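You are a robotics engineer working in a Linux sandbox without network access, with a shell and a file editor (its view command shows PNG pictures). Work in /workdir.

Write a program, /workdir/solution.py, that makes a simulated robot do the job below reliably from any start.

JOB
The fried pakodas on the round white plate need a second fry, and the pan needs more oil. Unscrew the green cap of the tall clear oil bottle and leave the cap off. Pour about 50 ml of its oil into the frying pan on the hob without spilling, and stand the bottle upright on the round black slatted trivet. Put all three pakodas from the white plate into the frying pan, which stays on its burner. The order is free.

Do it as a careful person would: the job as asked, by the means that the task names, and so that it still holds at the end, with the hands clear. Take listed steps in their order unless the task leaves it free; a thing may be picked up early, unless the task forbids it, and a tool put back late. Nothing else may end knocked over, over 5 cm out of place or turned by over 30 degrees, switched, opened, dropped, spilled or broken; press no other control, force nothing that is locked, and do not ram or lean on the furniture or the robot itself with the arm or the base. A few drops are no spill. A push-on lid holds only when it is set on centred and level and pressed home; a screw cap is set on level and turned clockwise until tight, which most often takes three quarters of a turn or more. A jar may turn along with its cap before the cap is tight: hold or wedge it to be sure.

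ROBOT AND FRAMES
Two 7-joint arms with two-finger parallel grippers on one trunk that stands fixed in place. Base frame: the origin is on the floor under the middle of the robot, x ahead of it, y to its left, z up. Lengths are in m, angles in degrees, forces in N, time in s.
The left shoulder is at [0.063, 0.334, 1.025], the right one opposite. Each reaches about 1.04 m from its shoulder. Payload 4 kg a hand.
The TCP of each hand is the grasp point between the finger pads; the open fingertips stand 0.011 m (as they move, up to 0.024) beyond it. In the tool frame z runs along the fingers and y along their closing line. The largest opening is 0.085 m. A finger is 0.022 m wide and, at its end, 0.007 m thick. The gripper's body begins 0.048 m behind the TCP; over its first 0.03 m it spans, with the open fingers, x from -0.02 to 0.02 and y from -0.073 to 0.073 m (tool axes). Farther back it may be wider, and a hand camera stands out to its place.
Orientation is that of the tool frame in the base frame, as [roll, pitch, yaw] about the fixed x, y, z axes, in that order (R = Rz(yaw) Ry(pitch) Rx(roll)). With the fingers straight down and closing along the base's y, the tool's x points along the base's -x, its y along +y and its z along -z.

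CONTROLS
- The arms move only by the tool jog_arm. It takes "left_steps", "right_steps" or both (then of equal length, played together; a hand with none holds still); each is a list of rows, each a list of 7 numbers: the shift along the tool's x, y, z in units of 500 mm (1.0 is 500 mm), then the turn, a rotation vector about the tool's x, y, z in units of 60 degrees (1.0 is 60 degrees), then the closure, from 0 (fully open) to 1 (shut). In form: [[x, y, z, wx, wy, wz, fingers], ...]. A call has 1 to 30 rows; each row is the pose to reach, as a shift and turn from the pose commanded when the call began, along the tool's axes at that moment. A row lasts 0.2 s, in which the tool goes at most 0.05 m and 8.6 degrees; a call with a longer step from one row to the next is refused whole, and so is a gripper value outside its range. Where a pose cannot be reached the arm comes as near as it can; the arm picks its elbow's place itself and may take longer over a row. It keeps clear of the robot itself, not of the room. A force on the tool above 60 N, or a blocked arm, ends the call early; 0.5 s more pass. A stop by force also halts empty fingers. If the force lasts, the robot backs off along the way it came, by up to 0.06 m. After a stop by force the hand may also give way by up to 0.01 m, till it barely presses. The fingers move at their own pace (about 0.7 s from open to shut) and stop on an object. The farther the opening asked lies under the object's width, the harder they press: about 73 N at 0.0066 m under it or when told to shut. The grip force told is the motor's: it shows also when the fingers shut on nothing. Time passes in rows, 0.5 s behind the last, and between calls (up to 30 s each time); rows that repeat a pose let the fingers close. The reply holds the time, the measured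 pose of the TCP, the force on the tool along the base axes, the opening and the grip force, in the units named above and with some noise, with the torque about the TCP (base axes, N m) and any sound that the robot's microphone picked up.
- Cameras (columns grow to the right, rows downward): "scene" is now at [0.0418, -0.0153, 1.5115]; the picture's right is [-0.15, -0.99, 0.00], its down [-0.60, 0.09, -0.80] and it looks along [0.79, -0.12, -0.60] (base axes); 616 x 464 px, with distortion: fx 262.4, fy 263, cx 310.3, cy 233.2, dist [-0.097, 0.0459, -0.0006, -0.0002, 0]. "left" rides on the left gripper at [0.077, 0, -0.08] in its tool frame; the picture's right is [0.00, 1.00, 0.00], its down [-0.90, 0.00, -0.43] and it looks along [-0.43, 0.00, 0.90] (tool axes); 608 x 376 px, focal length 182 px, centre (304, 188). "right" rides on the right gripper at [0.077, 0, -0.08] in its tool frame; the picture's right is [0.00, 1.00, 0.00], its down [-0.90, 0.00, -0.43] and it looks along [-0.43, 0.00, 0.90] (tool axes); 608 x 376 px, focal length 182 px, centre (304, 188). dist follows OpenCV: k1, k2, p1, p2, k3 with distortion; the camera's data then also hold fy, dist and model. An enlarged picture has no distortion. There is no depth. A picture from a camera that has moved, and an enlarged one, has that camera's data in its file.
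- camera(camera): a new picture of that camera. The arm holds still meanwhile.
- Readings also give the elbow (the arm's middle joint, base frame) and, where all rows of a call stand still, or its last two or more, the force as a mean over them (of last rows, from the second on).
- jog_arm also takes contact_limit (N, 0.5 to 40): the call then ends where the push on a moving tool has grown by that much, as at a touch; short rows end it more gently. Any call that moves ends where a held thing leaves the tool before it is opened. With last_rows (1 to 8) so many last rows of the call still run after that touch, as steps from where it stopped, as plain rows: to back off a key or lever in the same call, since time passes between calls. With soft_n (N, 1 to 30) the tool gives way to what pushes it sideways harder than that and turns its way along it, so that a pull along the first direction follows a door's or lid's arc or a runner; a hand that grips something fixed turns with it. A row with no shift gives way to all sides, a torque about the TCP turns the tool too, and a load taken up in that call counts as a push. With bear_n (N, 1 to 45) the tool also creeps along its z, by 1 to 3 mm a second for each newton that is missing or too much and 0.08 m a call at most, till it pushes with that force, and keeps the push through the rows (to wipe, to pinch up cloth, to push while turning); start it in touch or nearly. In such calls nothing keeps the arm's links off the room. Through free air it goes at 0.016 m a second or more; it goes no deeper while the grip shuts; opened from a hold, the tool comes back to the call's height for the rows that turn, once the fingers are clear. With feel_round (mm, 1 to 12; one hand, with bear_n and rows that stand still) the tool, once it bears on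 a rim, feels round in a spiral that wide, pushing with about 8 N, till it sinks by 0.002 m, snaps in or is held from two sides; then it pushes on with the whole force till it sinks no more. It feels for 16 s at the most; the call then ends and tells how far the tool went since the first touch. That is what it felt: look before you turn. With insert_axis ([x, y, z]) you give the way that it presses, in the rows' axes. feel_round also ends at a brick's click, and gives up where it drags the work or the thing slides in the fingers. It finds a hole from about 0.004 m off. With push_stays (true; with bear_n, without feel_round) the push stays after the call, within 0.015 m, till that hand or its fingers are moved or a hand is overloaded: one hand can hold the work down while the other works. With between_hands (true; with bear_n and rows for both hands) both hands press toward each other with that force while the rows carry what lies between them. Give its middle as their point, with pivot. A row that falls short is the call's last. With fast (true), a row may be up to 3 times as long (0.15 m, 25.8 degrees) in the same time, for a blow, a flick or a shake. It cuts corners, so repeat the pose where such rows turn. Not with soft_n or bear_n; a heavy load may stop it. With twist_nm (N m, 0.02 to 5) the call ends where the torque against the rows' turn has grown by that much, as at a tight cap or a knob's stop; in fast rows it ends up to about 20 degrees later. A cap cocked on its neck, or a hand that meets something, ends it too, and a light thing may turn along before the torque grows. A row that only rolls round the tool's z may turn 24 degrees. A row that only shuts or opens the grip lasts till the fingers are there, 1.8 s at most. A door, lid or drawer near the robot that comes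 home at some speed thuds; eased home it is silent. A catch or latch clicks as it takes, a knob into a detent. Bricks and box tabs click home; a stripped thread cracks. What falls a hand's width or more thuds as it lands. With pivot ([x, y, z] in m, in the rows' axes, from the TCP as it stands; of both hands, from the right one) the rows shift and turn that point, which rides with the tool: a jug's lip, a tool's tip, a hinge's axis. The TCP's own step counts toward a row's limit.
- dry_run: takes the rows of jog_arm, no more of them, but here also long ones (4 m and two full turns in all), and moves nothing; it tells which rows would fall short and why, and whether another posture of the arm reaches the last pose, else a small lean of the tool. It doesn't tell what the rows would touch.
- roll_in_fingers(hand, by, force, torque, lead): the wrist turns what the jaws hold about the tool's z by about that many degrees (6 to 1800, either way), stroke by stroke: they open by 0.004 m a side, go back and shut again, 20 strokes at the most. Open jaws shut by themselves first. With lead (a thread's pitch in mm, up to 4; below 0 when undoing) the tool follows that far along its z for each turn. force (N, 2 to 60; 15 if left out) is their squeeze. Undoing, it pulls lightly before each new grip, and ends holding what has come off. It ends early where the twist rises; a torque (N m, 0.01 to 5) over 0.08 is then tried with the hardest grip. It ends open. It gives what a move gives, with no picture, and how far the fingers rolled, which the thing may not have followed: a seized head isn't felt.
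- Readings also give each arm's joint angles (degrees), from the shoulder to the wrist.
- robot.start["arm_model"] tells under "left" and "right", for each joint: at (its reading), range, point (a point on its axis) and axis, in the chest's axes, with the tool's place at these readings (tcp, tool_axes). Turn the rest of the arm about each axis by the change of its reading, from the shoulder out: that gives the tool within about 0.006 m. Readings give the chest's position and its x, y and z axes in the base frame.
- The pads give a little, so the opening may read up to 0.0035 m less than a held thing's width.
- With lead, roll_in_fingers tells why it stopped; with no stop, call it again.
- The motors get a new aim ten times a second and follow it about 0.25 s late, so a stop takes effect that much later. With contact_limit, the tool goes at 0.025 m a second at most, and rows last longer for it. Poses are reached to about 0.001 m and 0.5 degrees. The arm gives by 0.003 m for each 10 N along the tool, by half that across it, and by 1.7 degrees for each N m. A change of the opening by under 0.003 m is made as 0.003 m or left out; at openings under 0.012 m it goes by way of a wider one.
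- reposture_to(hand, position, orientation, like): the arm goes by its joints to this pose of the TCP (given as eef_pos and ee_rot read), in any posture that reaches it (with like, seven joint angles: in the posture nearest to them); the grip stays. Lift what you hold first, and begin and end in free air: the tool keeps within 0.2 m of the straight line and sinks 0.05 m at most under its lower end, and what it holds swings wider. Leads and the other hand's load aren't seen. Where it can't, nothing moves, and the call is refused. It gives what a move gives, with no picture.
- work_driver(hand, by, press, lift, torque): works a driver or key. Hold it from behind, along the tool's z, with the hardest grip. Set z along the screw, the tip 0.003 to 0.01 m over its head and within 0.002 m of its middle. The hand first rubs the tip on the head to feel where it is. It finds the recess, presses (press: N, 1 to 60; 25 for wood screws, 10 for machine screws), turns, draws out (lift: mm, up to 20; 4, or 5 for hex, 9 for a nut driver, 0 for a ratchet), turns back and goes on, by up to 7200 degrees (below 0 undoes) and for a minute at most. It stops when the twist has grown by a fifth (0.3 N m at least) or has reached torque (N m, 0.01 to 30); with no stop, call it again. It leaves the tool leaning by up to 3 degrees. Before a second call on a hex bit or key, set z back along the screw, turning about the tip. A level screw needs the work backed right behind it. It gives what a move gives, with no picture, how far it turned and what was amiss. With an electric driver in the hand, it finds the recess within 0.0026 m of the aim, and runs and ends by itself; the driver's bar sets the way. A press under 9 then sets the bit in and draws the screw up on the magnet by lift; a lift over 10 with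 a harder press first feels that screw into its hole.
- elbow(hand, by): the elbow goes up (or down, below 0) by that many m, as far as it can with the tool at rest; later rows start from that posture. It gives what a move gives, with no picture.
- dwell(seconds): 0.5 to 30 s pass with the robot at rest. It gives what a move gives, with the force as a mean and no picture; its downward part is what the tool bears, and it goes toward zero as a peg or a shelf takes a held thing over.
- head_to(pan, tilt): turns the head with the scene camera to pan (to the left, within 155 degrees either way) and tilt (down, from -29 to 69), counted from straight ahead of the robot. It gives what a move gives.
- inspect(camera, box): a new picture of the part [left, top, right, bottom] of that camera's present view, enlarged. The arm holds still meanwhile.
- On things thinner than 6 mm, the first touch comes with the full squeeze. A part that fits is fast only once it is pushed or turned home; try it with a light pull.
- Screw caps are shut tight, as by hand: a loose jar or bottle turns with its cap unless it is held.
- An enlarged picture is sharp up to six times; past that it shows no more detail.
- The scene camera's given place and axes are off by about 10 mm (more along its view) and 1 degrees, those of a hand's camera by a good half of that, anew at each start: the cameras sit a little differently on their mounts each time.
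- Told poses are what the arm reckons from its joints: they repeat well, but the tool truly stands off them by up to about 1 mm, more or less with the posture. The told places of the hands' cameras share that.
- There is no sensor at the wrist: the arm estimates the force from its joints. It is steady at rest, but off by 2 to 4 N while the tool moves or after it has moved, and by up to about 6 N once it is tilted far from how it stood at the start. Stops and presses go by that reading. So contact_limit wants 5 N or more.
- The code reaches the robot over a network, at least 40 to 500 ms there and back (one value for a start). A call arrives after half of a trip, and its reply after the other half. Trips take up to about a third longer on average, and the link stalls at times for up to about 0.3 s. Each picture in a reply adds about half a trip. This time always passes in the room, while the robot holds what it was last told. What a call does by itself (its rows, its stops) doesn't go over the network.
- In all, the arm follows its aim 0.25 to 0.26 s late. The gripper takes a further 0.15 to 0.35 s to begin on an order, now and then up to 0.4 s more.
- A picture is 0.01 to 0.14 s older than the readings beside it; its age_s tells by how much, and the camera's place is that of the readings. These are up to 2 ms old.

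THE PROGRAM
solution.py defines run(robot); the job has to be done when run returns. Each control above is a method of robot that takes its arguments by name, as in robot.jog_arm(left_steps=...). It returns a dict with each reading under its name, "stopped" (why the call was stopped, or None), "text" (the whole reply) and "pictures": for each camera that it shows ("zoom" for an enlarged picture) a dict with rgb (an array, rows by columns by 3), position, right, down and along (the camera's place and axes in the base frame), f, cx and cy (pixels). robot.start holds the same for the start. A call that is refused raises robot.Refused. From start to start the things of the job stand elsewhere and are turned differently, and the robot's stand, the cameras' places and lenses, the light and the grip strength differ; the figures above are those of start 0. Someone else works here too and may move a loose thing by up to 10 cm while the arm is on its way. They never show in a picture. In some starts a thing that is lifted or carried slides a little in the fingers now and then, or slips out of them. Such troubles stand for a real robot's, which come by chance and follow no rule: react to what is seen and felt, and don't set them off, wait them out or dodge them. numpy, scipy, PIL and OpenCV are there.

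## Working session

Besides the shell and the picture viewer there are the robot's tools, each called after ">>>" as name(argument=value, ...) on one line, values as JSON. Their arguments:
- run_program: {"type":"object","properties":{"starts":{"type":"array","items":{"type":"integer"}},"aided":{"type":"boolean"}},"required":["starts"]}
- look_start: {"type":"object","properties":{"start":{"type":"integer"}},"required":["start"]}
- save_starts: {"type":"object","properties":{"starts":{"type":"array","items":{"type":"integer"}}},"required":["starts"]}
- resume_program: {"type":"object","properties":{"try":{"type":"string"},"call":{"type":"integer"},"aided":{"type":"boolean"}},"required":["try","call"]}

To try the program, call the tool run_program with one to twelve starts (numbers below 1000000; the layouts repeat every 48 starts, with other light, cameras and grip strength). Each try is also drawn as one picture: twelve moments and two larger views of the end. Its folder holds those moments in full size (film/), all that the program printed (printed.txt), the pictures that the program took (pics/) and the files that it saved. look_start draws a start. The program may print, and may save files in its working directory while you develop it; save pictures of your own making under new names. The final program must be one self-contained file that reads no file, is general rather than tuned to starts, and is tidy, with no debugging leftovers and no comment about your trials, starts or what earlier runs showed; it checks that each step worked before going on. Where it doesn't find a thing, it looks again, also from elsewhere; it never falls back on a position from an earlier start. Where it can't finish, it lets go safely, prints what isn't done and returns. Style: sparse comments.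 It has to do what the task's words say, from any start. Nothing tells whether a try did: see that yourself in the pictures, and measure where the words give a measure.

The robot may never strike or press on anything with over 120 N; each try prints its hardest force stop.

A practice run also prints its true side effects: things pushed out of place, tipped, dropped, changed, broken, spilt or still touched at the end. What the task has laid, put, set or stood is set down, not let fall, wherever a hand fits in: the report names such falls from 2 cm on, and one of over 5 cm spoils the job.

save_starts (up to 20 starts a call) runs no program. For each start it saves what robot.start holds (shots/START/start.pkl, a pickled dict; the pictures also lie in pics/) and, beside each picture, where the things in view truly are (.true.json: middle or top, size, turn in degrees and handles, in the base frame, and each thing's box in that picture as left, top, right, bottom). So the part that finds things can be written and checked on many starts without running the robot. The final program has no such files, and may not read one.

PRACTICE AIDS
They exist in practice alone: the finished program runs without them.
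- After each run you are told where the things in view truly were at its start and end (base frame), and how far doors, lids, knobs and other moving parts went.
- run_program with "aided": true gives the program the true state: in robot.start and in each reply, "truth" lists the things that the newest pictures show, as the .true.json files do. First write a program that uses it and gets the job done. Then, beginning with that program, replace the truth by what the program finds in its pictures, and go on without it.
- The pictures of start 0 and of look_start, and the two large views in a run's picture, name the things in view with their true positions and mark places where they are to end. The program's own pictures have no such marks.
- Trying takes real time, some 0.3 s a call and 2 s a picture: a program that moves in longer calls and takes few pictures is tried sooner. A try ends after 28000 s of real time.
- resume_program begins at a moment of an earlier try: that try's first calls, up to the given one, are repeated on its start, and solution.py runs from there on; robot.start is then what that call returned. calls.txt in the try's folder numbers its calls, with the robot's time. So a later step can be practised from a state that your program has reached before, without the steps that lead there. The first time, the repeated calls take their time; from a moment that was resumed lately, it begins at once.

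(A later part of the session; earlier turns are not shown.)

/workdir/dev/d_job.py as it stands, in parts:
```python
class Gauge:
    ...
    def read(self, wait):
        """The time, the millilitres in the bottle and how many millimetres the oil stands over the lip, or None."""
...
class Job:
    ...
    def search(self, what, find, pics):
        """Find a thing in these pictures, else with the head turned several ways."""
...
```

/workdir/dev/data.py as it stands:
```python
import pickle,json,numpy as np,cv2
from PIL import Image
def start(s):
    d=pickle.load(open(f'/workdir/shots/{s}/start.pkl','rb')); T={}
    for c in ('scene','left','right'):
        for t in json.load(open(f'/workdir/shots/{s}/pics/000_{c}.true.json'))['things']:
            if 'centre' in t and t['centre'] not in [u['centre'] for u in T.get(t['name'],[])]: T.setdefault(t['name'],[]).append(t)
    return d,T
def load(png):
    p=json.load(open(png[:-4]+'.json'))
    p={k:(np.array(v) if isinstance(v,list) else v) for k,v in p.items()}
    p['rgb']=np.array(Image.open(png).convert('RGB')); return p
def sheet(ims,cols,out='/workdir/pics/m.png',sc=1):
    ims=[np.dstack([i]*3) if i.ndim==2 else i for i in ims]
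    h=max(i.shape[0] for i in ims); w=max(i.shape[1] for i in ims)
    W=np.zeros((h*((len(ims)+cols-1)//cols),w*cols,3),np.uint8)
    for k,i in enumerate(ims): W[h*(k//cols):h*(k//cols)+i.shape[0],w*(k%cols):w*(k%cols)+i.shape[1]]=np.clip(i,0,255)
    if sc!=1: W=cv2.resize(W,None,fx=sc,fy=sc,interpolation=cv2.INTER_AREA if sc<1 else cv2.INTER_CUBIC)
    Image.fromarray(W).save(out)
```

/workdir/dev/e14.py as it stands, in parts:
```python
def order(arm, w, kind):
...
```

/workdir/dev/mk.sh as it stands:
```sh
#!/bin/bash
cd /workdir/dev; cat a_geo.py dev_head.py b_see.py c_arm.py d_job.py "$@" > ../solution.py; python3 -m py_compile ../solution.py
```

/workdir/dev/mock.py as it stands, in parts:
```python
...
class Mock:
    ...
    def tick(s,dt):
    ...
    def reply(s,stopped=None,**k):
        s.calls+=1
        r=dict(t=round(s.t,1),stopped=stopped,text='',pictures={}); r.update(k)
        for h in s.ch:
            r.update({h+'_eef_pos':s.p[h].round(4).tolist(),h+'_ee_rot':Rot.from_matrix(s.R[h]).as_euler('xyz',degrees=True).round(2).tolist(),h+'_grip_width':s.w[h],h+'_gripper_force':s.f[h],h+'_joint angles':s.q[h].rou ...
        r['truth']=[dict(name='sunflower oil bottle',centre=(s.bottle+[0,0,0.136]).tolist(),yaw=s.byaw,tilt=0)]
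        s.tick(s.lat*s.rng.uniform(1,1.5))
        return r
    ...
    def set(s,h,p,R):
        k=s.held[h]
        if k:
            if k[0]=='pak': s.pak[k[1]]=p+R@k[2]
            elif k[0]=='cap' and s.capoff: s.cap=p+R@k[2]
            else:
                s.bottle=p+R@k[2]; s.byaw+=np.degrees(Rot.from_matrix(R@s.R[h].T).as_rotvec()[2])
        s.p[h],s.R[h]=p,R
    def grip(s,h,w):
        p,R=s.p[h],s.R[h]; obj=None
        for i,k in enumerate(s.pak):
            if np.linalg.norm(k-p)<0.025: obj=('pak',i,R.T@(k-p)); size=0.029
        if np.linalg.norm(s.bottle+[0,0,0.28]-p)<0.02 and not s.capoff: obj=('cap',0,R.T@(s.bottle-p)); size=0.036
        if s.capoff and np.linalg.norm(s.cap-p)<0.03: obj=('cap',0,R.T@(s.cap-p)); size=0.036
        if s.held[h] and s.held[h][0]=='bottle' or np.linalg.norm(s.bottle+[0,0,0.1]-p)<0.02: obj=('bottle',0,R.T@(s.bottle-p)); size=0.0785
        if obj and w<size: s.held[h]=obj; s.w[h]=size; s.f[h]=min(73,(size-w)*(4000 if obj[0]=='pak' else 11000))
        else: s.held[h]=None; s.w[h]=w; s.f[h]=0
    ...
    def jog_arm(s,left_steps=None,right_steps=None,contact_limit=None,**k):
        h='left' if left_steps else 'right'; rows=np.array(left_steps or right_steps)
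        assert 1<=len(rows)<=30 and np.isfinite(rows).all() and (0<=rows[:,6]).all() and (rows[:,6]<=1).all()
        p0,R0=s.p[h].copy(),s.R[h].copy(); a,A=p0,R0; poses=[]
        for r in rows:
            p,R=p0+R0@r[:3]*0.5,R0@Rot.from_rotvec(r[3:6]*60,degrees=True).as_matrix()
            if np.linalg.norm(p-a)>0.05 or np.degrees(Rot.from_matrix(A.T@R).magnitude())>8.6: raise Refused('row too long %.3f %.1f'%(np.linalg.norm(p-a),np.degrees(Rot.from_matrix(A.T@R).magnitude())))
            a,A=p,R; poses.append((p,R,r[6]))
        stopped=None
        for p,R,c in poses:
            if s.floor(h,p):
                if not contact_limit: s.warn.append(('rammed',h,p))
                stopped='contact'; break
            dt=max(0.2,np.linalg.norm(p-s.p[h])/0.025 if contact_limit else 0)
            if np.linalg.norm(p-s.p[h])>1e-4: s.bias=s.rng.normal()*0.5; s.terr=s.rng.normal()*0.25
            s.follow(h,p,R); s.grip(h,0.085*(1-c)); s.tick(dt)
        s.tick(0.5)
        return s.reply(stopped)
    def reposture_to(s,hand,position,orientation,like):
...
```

```bash
cd /workdir; for f in runs/030_start*/log.txt; do echo "== $f"; python3 - $f <<'E'
import sys,re
L=open(sys.argv[1]).read().split('\n')
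idx=[i for i,l in enumerate(L) if 'dose left' in l]
a=idx[0]-4; out=[]; last=None
for l in L[a:]:
    m=re.search(r'\[\d+ (\S+)\]\s+gauge tilt (\S+) V (\S+) head (\S+) force (\S+)',l)
    if m: g=[float(x) for x in m.groups()]; 
    if m and (last is None or abs(g[1]-last)>0.12): out.append('| t%.0f tilt %.2f h%.1f'%(g[0],g[1],g[3])); last=g[1]
    m2=re.search(r'dose left (\S+) rate (\S+)',l)
    if m2: out.append('%.0f(%.1f,h%.1f)'%(float(m2[1]),float(m2[2]),g[3]))
    if 'POURED' in l: out.append(l.split(']',1)[1][:100]); 
print(' '.join(out))
E
done; cat dev/mock_extra.py
```

```text
== runs/030_start1/log.txt
| t320 tilt 90.16 h6.0 35(3.2,h5.8) 30(3.8,h5.5) 26(3.9,h5.3) 23(2.9,h5.1) 20(2.6,h5.0) 12(4.8,h4.5) 10(4.1,h4.4) 7(2.2,h4.2) 6(2.0,h4.1) 4(1.2,h4.0) 3(1.2,h4.0) | t338 tilt 85.04 h-10.1 | t342 tilt 85.84 h-8.0 | t347 tilt 86.41 h-6.4  POURED 48.5 [450.438 456.631 450.709] [403.768 401.877 402.192] [85.09 85.79 86.49]
== runs/030_start103/log.txt
| t444 tilt 90.17 h4.0 49(0.0,h4.1) 46(0.4,h4.0) 46(1.1,h3.9) 45(0.5,h3.9) | t452 tilt 91.77 h8.1 25(8.0,h7.0) 23(8.0,h6.9) 14(4.3,h6.3) 11(4.7,h6.2) 8(2.1,h6.0) 6(1.7,h5.9) 4(1.6,h5.7) 2(1.7,h5.6) | t467 tilt 85.82 h-10.9 | t472 tilt 86.37 h-9.3 | t477 tilt 87.44 h-6.3  POURED 52.8 [404.364 411.042 408.12 ] [354.595 356.013 355.369] [85.772 86.472 87.172]
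== runs/030_start15/log.txt
| t494 tilt 92.45 h5.9 38(2.4,h5.7) 33(2.3,h5.4) 31(1.9,h5.3) 28(1.5,h5.1) 25(1.6,h5.0) 22(1.6,h4.8) 19(1.7,h4.6) 18(1.1,h4.5) 16(0.7,h4.4) 12(0.0,h4.3) 10(0.5,h4.1) 10(0.6,h4.1) | t522 tilt 93.59 h6.4 -8(3.5,h6.0) | t530 tilt 87.36 h-11.2 | t536 tilt 87.88 h-9.6 | t542 tilt 88.92 h-6.7  POURED 59.7 [340.762 342.478 340.478] [279.599 282.753 281.116] [87.2 87.9 88.6]
== runs/030_start18/log.txt
| t358 tilt 92.71 h5.7 37(8.0,h5.1) 34(5.6,h4.9) 30(2.8,h4.7) 27(3.1,h4.5) 21(4.0,h4.2) 20(3.2,h4.1) 18(1.4,h4.0) 17(1.1,h3.9) 14(1.5,h3.8) 14(1.3,h3.7) 11(1.3,h3.6) 9(1.9,h3.5) 7(1.8,h3.4) 5(1.7,h3.2) 4(1.3,h3.2) 3(0.9,h3.1) | t379 tilt 93.26 h4.5 1(1.2,h4.5) | t385 tilt 88.20 h-9.7 | t389 tilt 88.74 h-8.0 | t394 tilt 89.56 h-6.0  POURED 51.1 [318.282 320.474 322.699] [267.222 269.878 265.016] [88.527 89.227 89.927]
== runs/030_start21/log.txt
| t342 tilt 92.76 h5.9 39(3.7,h5.5) 31(4.7,h5.1) 28(3.8,h5.0) 24(2.7,h4.7) 21(2.7,h4.5) 16(2.6,h4.3) 13(2.9,h4.1) 11(1.9,h4.0) 11(0.8,h3.9) | t357 tilt 92.93 h4.4 11(0.2,h4.4) 9(0.7,h4.3) 7(1.2,h4.2) 6(1.2,h4.1) 5(0.9,h4.1) | t366 tilt 93.60 h5.4 -7(3.2,h5.1) | t372 tilt 87.89 h-10.6 | t377 tilt 88.88 h-7.9 | t382 tilt 89.40 h-6.1  POURED 56.7 [322.83  321.514 327.153] [265.49  266.3   270.484] [88.002 88.702 89.402]
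== runs/030_start3/log.txt
| t355 tilt 91.56 h4.6 45(0.0,h5.3) 36(0.0,h4.8) 34(3.6,h4.7) 31(1.7,h4.5) 29(1.6,h4.4) 27(1.3,h4.2) 26(1.0,h4.2) | t369 tilt 92.67 h6.7 4(8.0,h5.9) | t375 tilt 87.01 h-9.8 | t381 tilt 87.50 h-8.0 | t386 tilt 88.02 h-6.9  POURED 45.0 [370.565 367.789 364.395] [319.553 325.853 319.374] [86.845 87.545 88.245]
== runs/030_start33/log.txt
| t361 tilt 91.12 h5.2 41(2.1,h5.0) 37(2.2,h4.8) 34(2.4,h4.6) 31(2.2,h4.4) 29(1.7,h4.3) 26(1.6,h4.1) 24(1.6,h4.0) 22(1.1,h3.9) 21(0.8,h3.9) | t377 tilt 92.10 h6.4 5(8.0,h5.5) | t384 tilt 86.79 h-8.9 | t395 tilt 88.15 h-5.6  POURED 50.2 [395.118 384.251 385.522] [344.871 344.24  334.961] [86.566 87.266 87.966]
== runs/030_start36/log.txt
| t413 tilt 91.81 h6.1 51(0.0,h6.2) 48(0.7,h6.0) 46(1.6,h5.9) 43(1.4,h5.7) 39(1.9,h5.5) 37(1.7,h5.4) 36(1.0,h5.3) | t428 tilt 92.23 h6.3 32(1.6,h6.2) 30(1.3,h6.1) 28(0.9,h6.0) | t436 tilt 93.71 h8.6 -2(4.8,h8.1) | t444 tilt 87.67 h-9.2 | t450 tilt 87.94 h-8.5 | t456 tilt 88.84 h-5.6  POURED 67.5 [365.49  367.653 363.872] [298.002 297.762 303.612] [87.201 87.901 88.601]
== runs/030_start5/log.txt
| t348 tilt 92.15 h6.2 32(8.0,h5.5) 27(6.8,h5.2) 22(4.7,h4.9) 18(3.9,h4.7) 15(2.8,h4.5) 13(2.3,h4.4) 10(2.0,h4.2) 9(1.7,h4.2) 5(2.2,h4.0) 4(2.0,h3.9) | t364 tilt 86.74 h-11.3 | t369 tilt 87.61 h-8.8 | t373 tilt 88.17 h-7.3  POURED 51.0 [359.036 358.701 355.565] [307.602 307.662 305.606] [86.948 87.648 88.348]
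== runs/030_start6/log.txt
| t453 tilt 91.88 h5.1 23(6.0,h4.4) 18(4.4,h4.1) 14(2.3,h3.9) 10(1.9,h3.6) 5(2.4,h3.3) 3(1.8,h3.2) | t470 tilt 87.10 h-10.1 | t477 tilt 87.61 h-8.3 | t483 tilt 88.49 h-6.1  POURED 46.0 [359.322 361.12  358.127] [310.397 315.52  312.14 ] [87.149 87.849 88.549]
== runs/030_start63/log.txt
| t465 tilt 91.52 h4.9 40(0.7,h4.8) 32(3.1,h4.4) 29(3.6,h4.2) 26(1.9,h4.1) 25(1.4,h4.0) 24(0.8,h3.9) | t476 tilt 92.63 h6.3 6(6.3,h5.8) | t482 tilt 87.31 h-8.7 | t487 tilt 88.22 h-6.5 | t492 tilt 88.66 h-5.1  POURED 46.9 [369.21  370.712 363.062] [322.346 317.384 320.058] [87.63 88.33 89.03]
== runs/030_start69/log.txt
| t325 tilt 90.04 h5.3 37(7.0,h4.8) 29(6.7,h4.4) 23(5.6,h4.0) 20(3.7,h3.9) 18(2.3,h3.7) 16(1.8,h3.6) 13(1.8,h3.5) 10(2.2,h3.3) 9(1.7,h3.2) 8(0.9,h3.2) | t339 tilt 90.50 h3.9 2(0.0,h4.1) -4(1.4,h3.7) | t348 tilt 85.17 h-11.0 | t352 tilt 86.07 h-8.7 | t357 tilt 86.57 h-7.2  POURED 59.3 [436.956 440.167 439.307] [382.994 380.397 380.039] [85.308 86.008 86.708]
import scipy.optimize as so
m.V=m.V0=V or m.rng.uniform(300,480)
thr=m.rng.normal(1.9,0.9); slope=m.rng.normal()*1.0
def level_of(foot,axes,V,S=S,so=so): return so.brentq(lambda l:S['oil_volume'](foot,axes,l)-V,foot[2]-0.1,foot[2]+0.3,xtol=2e-5)
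def tick(dt,m=m,S=S,thr=thr,level_of=level_of):
    n=max(1,int(dt/0.15))
    for _ in range(n):
        if m.held['left'] and m.held['left'][0]=='bottle' and m.R['left'][2,0]<0.2:
            foot,axes=S['held_bottle'](m.p['left'],m.R['left'],np.zeros(4))
            h=1000*(level_of(foot,axes,m.V)-(foot+axes@S['LIP'])[2])-thr
            m.hl=getattr(m,'hl',-5); m.hl+=(h-m.hl)*min(1,dt/n/0.35)
            if m.hl>0: m.V-=m.k*0.16*m.hl**2.5*dt/n; m.tpour=m.tpour or m.t
        m.t+=dt/n
    return (m.V0-m.V)*0.009025
m.tick=tick
oldfollow=m.follow
def follow(h,p,R,m=m,oldfollow=oldfollow):
    if h=='left': m.tmove=m.t; m.off=m.rng.normal()*3.5
    oldfollow(h,p,R)
m.follow=follow
def oil(pic,foot,axes,m=m,level_of=level_of,slope=slope):
    tilt=np.degrees(np.arccos(axes[2,0]))
    return level_of(foot,axes,m.V+m.off+slope*(tilt-88)+m.rng.normal()*(1.5+18*np.exp(-(m.t-m.tmove-0.7)/1.0)))
S.update(find_seat=lambda *a:np.zeros(4),find_oil_level=oil)
```

```bash
cd /workdir/dev; python3 - <<'E'
s=open('mock.py').read()
s=s.replace("        p,R=s.p[h],s.R[h]; obj=None\n","        p,R=s.p[h],s.R[h]; obj=None\n        s.order=getattr(s,'order',{'left':0.085,'right':0.085})\n        if abs(w-s.w[h])<0.0015 or w==getattr(s,'lastw'+h,None): s.__dict__['lastw'+h]=w; w=s.order[h]\n        else: s.__dict__['lastw'+h]=w\n        s.order[h]=w\n")
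s=s.replace("(4000 if obj[0]=='pak'","(2300 if obj[0]=='pak'")
s=s.replace("        s.tick(0.5)\n        return s.reply(stopped)","        if h=='left' and s.held[h] and s.held[h][0]=='bottle' and s.R[h][2,0]<0.3:\n            e=s.rng.normal()*0.17; s.set(h,s.p[h],s.R[h]@Rot.from_rotvec([0,0,e-getattr(s,'e',0)],degrees=True).as_matrix()); s.e=e\n        s.tick(0.5)\n        return s.reply(stopped)")
open('mock.py','w').write(s)
E
./mk.sh; nproc; time python3 mock.py $(seq 0 23) | cut -c1-200; sed -n '/^def tool_axes/,/^$/p' a_geo.py
```

```text
2
0 t 497 after pour 68 calls 263 pics 90 V0 303 poured 54.9 inpan 3 off 0.001 [('attempt/open_bottle/take_cap_off/feel_to/move', 'right', [0.51, -0.41, 1.15], [-13, 21, -5, 61, 2, 99, 174], np.float64(
1 t 480 after pour 73 calls 268 pics 93 V0 471 poured 50.0 inpan 3 off 0.001  
2 t 465 after pour 54 calls 281 pics 97 V0 317 poured 44.2 inpan 3 off 0.000 [('attempt/open_bottle/take_cap_off/feel_to/move', 'right', [0.5, -0.22, 1.15], [9, 20, -9, 62, 3, 98, 175], np.float64(0.0
3 t 426 after pour 65 calls 275 pics 94 V0 405 poured 47.1 inpan 3 off 0.001  
4 t 563 after pour 98 calls 276 pics 94 V0 315 poured 67.0 inpan 3 off 0.001  
5 t 593 after pour 111 calls 315 pics 111 V0 351 poured 47.4 inpan 3 off 0.001  
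6 t 518 after pour 67 calls 285 pics 98 V0 367 poured 58.5 inpan 3 off 0.000  
7 t 531 after pour 103 calls 295 pics 103 V0 341 poured 62.5 inpan 3 off 0.001  
8 t 438 after pour 54 calls 251 pics 85 V0 442 poured 46.7 inpan 3 off 0.001  
9 t 539 after pour 89 calls 269 pics 93 V0 440 poured 52.2 inpan 3 off 0.001  
10 t 539 after pour 72 calls 258 pics 88 V0 327 poured 50.3 inpan 3 off 0.001  
11 t 445 after pour 78 calls 296 pics 104 V0 305 poured 50.2 inpan 3 off 0.001  
12 t 545 after pour 134 calls 368 pics 132 V0 332 poured 42.8 inpan 3 off 0.000  
13 t 567 after pour 74 calls 283 pics 98 V0 347 poured 49.9 inpan 3 off 0.000  
14 t 520 after pour 76 calls 260 pics 89 V0 455 poured 51.6 inpan 3 off 0.001  
15 t 503 after pour 68 calls 261 pics 89 V0 308 poured 50.7 inpan 3 off 0.001  
16 t 485 after pour 65 calls 261 pics 89 V0 363 poured 40.4 inpan 3 off 0.001  
17 t 514 after pour 68 calls 253 pics 85 V0 366 poured 51.8 inpan 3 off 0.001  
18 t 497 after pour 63 calls 288 pics 100 V0 315 poured 50.7 inpan 3 off 0.000  
19 t 495 after pour 60 calls 283 pics 98 V0 311 poured 46.9 inpan 3 off 0.000  
20 t 513 after pour 129 calls 337 pics 119 V0 394 poured 44.9 inpan 3 off 0.001  
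21 t 521 after pour 76 calls 265 pics 91 V0 316 poured 55.3 inpan 3 off 0.001  
22 t 492 after pour 72 calls 295 pics 104 V0 418 poured 42.4 inpan 3 off 0.001  
23 t 511 after pour 78 calls 270 pics 93 V0 320 poured 55.6 inpan 3 off 0.001  
Not done: pouring 50 ml of oil (about 67 ml were poured)
Not done: pouring 50 ml of oil (about 64 ml were poured)
def tool_axes(yaw, pitch, roll=0.0):
    """Fingers toward yaw and pitch degrees below level; at roll 0 the camera is on the upper side."""
    z = heading(yaw) * np.cos(np.radians(pitch)) - UP * np.sin(np.radians(pitch))
    y = heading(yaw - 90)
    return np.column_stack([np.cross(y, z), y, z]) @ turn(UP, roll)

real	1m58.795s
user	3m51.784s
sys	0m0.380s
```

```bash
cd /workdir/dev; cat > dosesim.py <<'E'
import numpy as np,sys
class Sim:
    def __init__(s,seed):
        s.r=r=np.random.default_rng(seed); s.V=0.; s.t=0; s.thr=r.normal(1.9,0.9); s.k=r.uniform(0.6,1.5); s.lat=r.uniform(.04,.5); s.slope=r.normal()*0.7
        s.true=s.tilt=0.; s.e=0; s.hl=-5; s.tm=-9; s.off=0; s.steps=0; s.maxrate=0
    def head(s): return -7+s.V/17+2.75*s.true
    def tick(s,dt):
        n=max(1,int(dt/.1))
        for _ in range(n):
            s.hl+=(s.head()-s.thr-s.hl)*min(1,dt/n/.35)
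            if s.hl>0: q=s.k*.16*s.hl**2.5; s.V-=q*dt/n; s.maxrate=max(s.maxrate,q)
            s.t+=dt/n
    def tilt_to(s,end,rate=4.):
        rows=max(int(np.ceil(abs(end-s.tilt)/rate)),1); s.tick(s.lat*.6); a=s.true
        e=s.r.normal()*.17; b=end+s.e-e; s.e=e; s.tilt=end; s.tick(.15)
        for i in range(rows): s.true=a+(b-a)*(i+1)/rows; s.tick(.2)
        s.off=s.r.normal()*3.0; s.tm=s.t; s.tick(.35+s.lat*.6)
    def read(s,w):
        s.tick(w+.5+s.lat*1.8); t=s.t
        v=s.V+s.off+s.slope*s.true+s.r.normal()*(1.0+14*np.exp(-(s.t-s.tm-.7)/1.0)); h=s.head()+(v-s.V)/17+s.r.normal()*.1
        s.tick(s.lat*1.2); return t,v,h
    def rest(s):
        last=s.read(2)
        for _ in range(5):
            x=s.read(.5)
            if abs(x[1]-last[1])<6: return np.mean([x[1:],last[1:]],0)
            last=x
        return np.array(last[1:])
    def measure(s,tilts):
        R=[]
        for a in tilts: s.tilt_to(a); R.append(s.rest())
        v,h=np.transpose(R); return v,np.median(h+(tilts[-1]-tilts)*2.75)
    def tip(s,a,P):
        if P['rel']: s.tilt=s.true
        s.tilt_to(s.tilt+a,1.0); s.steps+=1
    def dose(s,volume,wanted,head,P):
        goal=volume-wanted
        s.tilt_to(s.tilt+(P['h0']+wanted/P['h1']-head)/2.75,1.0); H=[]
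        while s.tilt<15:
            H.append(s.read(.5))
            if len(H)<2: continue
            (then,earlier,_),(now,volume,_)=H[max(len(H)-P['n'],0)],H[-1]
            rate=np.clip((earlier-volume)/(now-then),0,8)
            if volume-P['lead']*rate<goal+P['m']: return
            if len(H)>P['n'] and rate<min(P['r'],(volume-goal)/P['T']):
                s.tip(P['s0']+min(volume-goal,wanted)/P['s1'],P); H=[]
    def pour(s,P):
        marks=np.array(P['marks']); before,head=s.measure(marks); poured=0
        for i in range(4):
            s.dose(np.mean(before)-poured,50-poured,head,P)
            s.tilt_to(marks[0]-1.5,6)
            after,head=s.measure(marks); poured=P['avg'](before-after)
            if poured>50-P['ok']: break
        return -s.V,s.t,s.steps,i,s.maxrate
old=dict(rel=0,h0=3.2,h1=20,n=3,lead=1.6,m=1,r=1.0,T=1e-3,s0=.25,s1=47,marks=[0,.7,1.4],avg=np.median,ok=7)
new=dict(old,rel=1,h0=2.8,h1=20,n=5,r=.9,T=20,s0=.2,s1=120)
def ev(name,P):
    a=np.array([Sim(i).pour(P) for i in range(1500)]); v=a[:,0]
    print('%-28s mean %.1f sd %.1f  <40 %.3f >60 %.3f  pct'%(name,v.mean(),v.std(),(v<40).mean(),(v>60).mean()),np.percentile(v,[.2,2,98,99.8]).round(),'t %.0f steps %.1f topups %.2f rate %.1f'%tuple(a[:,1:].mean(0)),flush=True)
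if __name__=='__main__':
    ev('old',old); ev('new',new)
    for k,v in [('h0',2.4),('n',4),('lead',1.2),('lead',2.0),('m',2),('avg',np.mean),('ok',5),('ok',9),('s1',80),('marks',[0,.4,.8,1.1,1.4])]: ev(f'{k} {getattr(v,"__name__",v)}',dict(new,**{k:v}))
E
time python3 dosesim.py
```

```text
old                          mean 53.1 sd 7.8  <40 0.007 >60 0.165  pct [39. 42. 74. 90.] t 63 steps 1.0 topups 0.19 rate 8.6
new                          mean 49.3 sd 4.6  <40 0.008 >60 0.019  pct [39. 41. 60. 66.] t 80 steps 1.4 topups 0.26 rate 4.8
h0 2.4                       mean 49.1 sd 4.6  <40 0.017 >60 0.019  pct [38. 40. 60. 65.] t 84 steps 1.7 topups 0.26 rate 4.3
n 4                          mean 49.5 sd 4.6  <40 0.010 >60 0.022  pct [38. 41. 60. 66.] t 77 steps 1.4 topups 0.24 rate 4.9
lead 1.2                     mean 49.6 sd 4.7  <40 0.009 >60 0.024  pct [39. 41. 61. 66.] t 78 steps 1.3 topups 0.18 rate 4.8
lead 2.0                     mean 49.1 sd 4.7  <40 0.013 >60 0.020  pct [38. 40. 60. 66.] t 82 steps 1.4 topups 0.32 rate 4.8
m 2                          mean 48.7 sd 4.6  <40 0.012 >60 0.016  pct [37. 41. 59. 66.] t 81 steps 1.4 topups 0.33 rate 4.8
avg mean                     mean 49.2 sd 4.6  <40 0.008 >60 0.019  pct [40. 41. 60. 66.] t 80 steps 1.4 topups 0.23 rate 4.8
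ok 5                         mean 49.8 sd 4.4  <40 0.003 >60 0.023  pct [40. 42. 61. 66.] t 86 steps 1.4 topups 0.44 rate 4.8
ok 9                         mean 48.8 sd 4.8  <40 0.023 >60 0.017  pct [36. 40. 60. 66.] t 76 steps 1.3 topups 0.13 rate 4.8
s1 80                        mean 49.4 sd 4.8  <40 0.009 >60 0.030  pct [39. 41. 61. 67.] t 78 steps 1.2 topups 0.27 rate 5.2
marks [0, 0.4, 0.8, 1.1, 1.4] mean 49.2 sd 4.5  <40 0.008 >60 0.013  pct [38. 41. 59. 64.] t 106 steps 1.4 topups 0.21 rate 4.7
real	0m21.015s
user	0m20.950s
sys	0m0.027s
```

```bash
cd /workdir; for f in runs/030_start{1,3,33,63,21,18}/log.txt; do echo "== $f"; python3 - $f <<'E'
import sys,re
out=[];last=None
for l in open(sys.argv[1]):
    m=re.search(r'\[\d+ (\S+)\]\s+gauge tilt (\S+) V (\S+) head (\S+) force (\S+)',l)
    if m:
        g=[float(x) for x in m.groups()]
        if last is None or abs(g[1]-last)>0.12: out.append('\n  %.2f t%.0f:'%(g[1],g[0])); last=g[1]
        out.append('%.1f'%g[2] + ('/%.0f'%g[4] if g[3]>2 else ''))
print(' '.join(out))
E
done; sed -n '/^def find_oil_level/,/^def /p;/^def oil_volume/,/^def /p' dev/b_see.py
```

```text
== runs/030_start1/log.txt

  76.17 t296: 465.4 465.4 
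  82.14 t302: 449.4 449.9 
  84.85 t308: 450.6 450.3 
  85.84 t312: 456.5 456.7 
  86.35 t317: 450.6 450.8 
  90.16 t320: 440.3/-320 436.4/-314 431.6/-308 427.5/-301 424.7/-296 421.6/-295 413.6/-295 411.7/-294 408.6/-291 407.1/-289 405.8/-286 404.2/-284 
  85.04 t338: 403.6 404.0 
  85.84 t342: 402.0 401.8 
  86.41 t347: 402.0 402.4
== runs/030_start3/log.txt

  76.08 t321: 379.9 379.9 
  81.99 t327: 375.6 375.7 
  86.97 t333: 370.3 370.5 
  86.62 t340: 370.6 370.5 
  87.64 t345: 367.8 367.8 
  88.15 t351: 364.4 364.4 
  91.56 t355: 350.0/-294 361.6/-290 352.9/-287 350.5/-282 347.6/-280 345.4/-276 343.6/-276 342.4/-272 
  92.67 t369: 335.1/-208 321.1/-197 
  87.01 t375: 319.5 319.6 
  87.50 t381: 325.9 325.8 
  88.02 t386: 319.4 319.4
== runs/030_start33/log.txt

  76.18 t328: 404.4 404.4 
  81.99 t334: 399.8 399.8 
  86.33 t340: 390.2 390.0 
  86.84 t346: 395.1 395.1 384.2 384.3 
  87.87 t357: 385.7 385.4 
  91.12 t361: 381.2/-187 378.0/-182 374.6/-173 371.0/-171 367.9/-168 366.0/-170 362.9/-166 360.9/-167 359.5/-170 358.5/-167 
  92.10 t377: 357.1/-158 342.3/-153 
  86.79 t384: 344.8 344.9 342.3 346.2 
  88.15 t395: 335.1 334.8
== runs/030_start63/log.txt

  76.00 t433: 383.5 383.5 
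  81.80 t438: 380.3 380.3 
  86.55 t444: 358.3 359.3 
  87.87 t450: 369.4 369.1 370.7 370.8 
  88.78 t461: 363.1 363.1 
  91.52 t465: 357.2/-326 356.3/-319 348.6/-315 345.8/-308 343.1/-308 341.8/-304 340.9/-305 
  92.63 t476: 331.2/-321 322.4/-315 
  87.31 t482: 322.2 322.5 
  88.22 t487: 317.5 317.2 
  88.66 t492: 320.0 320.1
== runs/030_start21/log.txt

  75.98 t310: 338.7 338.7 
  82.10 t316: 335.5 335.5 
  87.53 t322: 330.0 329.6 
  88.03 t328: 322.8 322.8 
  88.63 t333: 321.6 321.4 
  89.09 t338: 327.2 327.1 
  92.76 t342: 316.7/-396 311.4/-391 304.0/-388 301.3/-383 296.6/-381 293.6/-378 289.3/-373 285.9/-371 284.1/-371 283.8/-371 
  92.93 t357: 283.7/-302 283.5/-300 281.6/-297 280.1/-294 278.3/-291 277.6/-291 
  93.60 t366: 270.8/-347 266.2/-341 
  87.89 t372: 265.4 265.6 
  88.88 t377: 265.1 267.5 
  89.40 t382: 270.3 270.7
== runs/030_start18/log.txt

  75.67 t330: 337.4 337.5 
  81.62 t335: 334.8 334.7 
  87.44 t340: 321.3 321.2 
  88.33 t346: 318.4 318.1 320.5 320.4 
  89.38 t355: 322.5 322.9 
  92.71 t358: 316.8/-176 306.5/-170 303.9/-165 300.0/-163 296.3/-161 290.8/-155 289.0/-152 287.4/-150 286.4/-145 284.0/-144 283.4/-142 280.9/-140 278.9/-138 276.6/-137 274.9/-136 273.5/-135 272.7/-136 
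  93.26 t379: 271.5/-56 270.1/-53 
  88.20 t385: 267.1 267.3 
  88.74 t389: 269.9 269.8 
  89.56 t394: 265.2 264.8
def find_oil_level(pic, foot, axes):
    """The height of the oil in the tipped bottle, from where its bright surface meets the far wall, or None."""
    along, step = np.arange(0.142, 0.188, 0.0005), 0.00005
    wall = BOTTLE_INNER * bottle_section(np.arange(15, 150, 5))
    levels = foot[2] + along.mean() * axes[2, 0] + np.arange(0.012, -0.034, -step)
    height = levels[:, None] - foot[2] - along * axes[2, 0]
    y, z = (np.interp(height, wall @ axes[2, 1:], part) for part in wall.T)
    rgb, seen = sample(pic, foot + np.stack([along + 0 * y, y, z], -1) @ axes.T)
    red = np.log(rgb[..., 0] + 20)
    sharp, lasting = (np.r_[-np.ones(n), 0, np.ones(n)][:, None] / n for n in (14, 50))
    rise = np.minimum(correlate(red, sharp), correlate(red, lasting)) * (correlate(seen, np.abs(lasting)) > 1.99)
    rise = rise.mean(1) * (levels < pic['position'][2] + 0.001)
    if rise.max() < 0.1:
        return None
    top = np.argmax(rise > 0.6 * rise.max())
    edge = np.s_[top:top + 40]
    log('   rise %.2f dep %.1f' % (rise.max(), 1000 * (pic['position'][2] - levels[top])))  #DEV
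    return np.average(levels[edge], weights=np.clip(rise[edge] - 0.6 * rise[edge].max(), 0, None))


def breadth(outline, yaw):
```

```bash
cd /workdir/dev; cat > dosesim2.py <<'E'
from dosesim import *
import dosesim
class Sim2(Sim):
    def dose2(s,wanted,head,P):
        s.tilt_to(s.tilt+(P['h0']+wanted/P['h1']-head)/2.75,1.0); H=[]; t0=s.t; done=0
        while s.tilt<15:
            H.append(s.read(.5 if H else 1.5))
            if len(H)<2: continue
            (then,earlier,_),(now,volume,_)=H[max(len(H)-P['n'],0)],H[-1]
            rate=np.clip((earlier-volume)/(now-then),0,8)
            out=done+max(H[0][1]-volume,0)*(now-t0)/(now-H[0][0])
            if out+P['lead']*rate>wanted-1: return
            if len(H)>P['n'] and rate<min(P['r'],(wanted-out)/P['T']):
                s.tip(P['s0']+(wanted-out)/P['s1'],P); H=[]; done=out; t0=s.t-1
    def pour(s,P):
        marks=np.array(P['marks']); before,head=s.measure(marks); poured=0
        for i in range(4):
            if i==0: s.dose(np.mean(before)-poured,50-P['short']-poured,head,P)
            elif P['mode']: s.dose2(50-poured,head,P)
            else: s.dose(np.mean(before)-poured,50-poured-P['short2'],head,P)
            s.tilt_to(marks[0]-1.5,6)
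            after,head=s.measure(marks); poured=P['avg'](before-after)
            if poured>50-P['ok']: break
        return -s.V,s.t,s.steps,i,s.maxrate
dosesim.Sim=Sim2
b=dict(new,marks=[0,.35,.7,1.05,1.4],avg=np.mean,ok=5,short=0,short2=0,mode=0)
ev('5 marks',b)
for sh in (2,4,6):
    ev(f'short {sh}',dict(b,short=sh)); ev(f'short {sh} 2',dict(b,short=sh,short2=2)); ev(f'short {sh} rel',dict(b,short=sh,mode=1,ok=4))
E
python3 dosesim2.py
```

```text
5 marks                      mean 49.9 sd 4.2  <40 0.002 >60 0.017  pct [40. 43. 60. 66.] t 115 steps 1.4 topups 0.43 rate 4.7
short 2                      mean 49.0 sd 3.9  <40 0.003 >60 0.009  pct [39. 42. 58. 64.] t 124 steps 1.6 topups 0.63 rate 4.5
short 2 2                    mean 48.5 sd 4.0  <40 0.009 >60 0.008  pct [38. 41. 58. 65.] t 127 steps 1.5 topups 0.73 rate 4.5
short 2 rel                  mean 50.5 sd 4.4  <40 0.001 >60 0.029  pct [41. 43. 61. 68.] t 131 steps 1.7 topups 0.73 rate 4.5
short 4                      mean 48.6 sd 3.9  <40 0.007 >60 0.008  pct [39. 42. 58. 63.] t 136 steps 1.8 topups 0.88 rate 4.3
short 4 2                    mean 47.8 sd 3.8  <40 0.012 >60 0.006  pct [38. 41. 57. 62.] t 140 steps 1.8 topups 1.01 rate 4.3
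short 4 rel                  mean 50.4 sd 4.7  <40 0.004 >60 0.043  pct [39. 43. 62. 69.] t 144 steps 2.0 topups 0.97 rate 4.3
short 6                      mean 48.7 sd 4.1  <40 0.009 >60 0.011  pct [38. 42. 58. 65.] t 145 steps 2.0 topups 1.06 rate 4.1
short 6 2                    mean 47.6 sd 3.9  <40 0.017 >60 0.007  pct [37. 40. 57. 63.] t 150 steps 2.0 topups 1.22 rate 4.1
short 6 rel                  mean 50.8 sd 5.1  <40 0.004 >60 0.056  pct [39. 43. 63. 71.] t 153 steps 2.2 topups 1.16 rate 4.1
```

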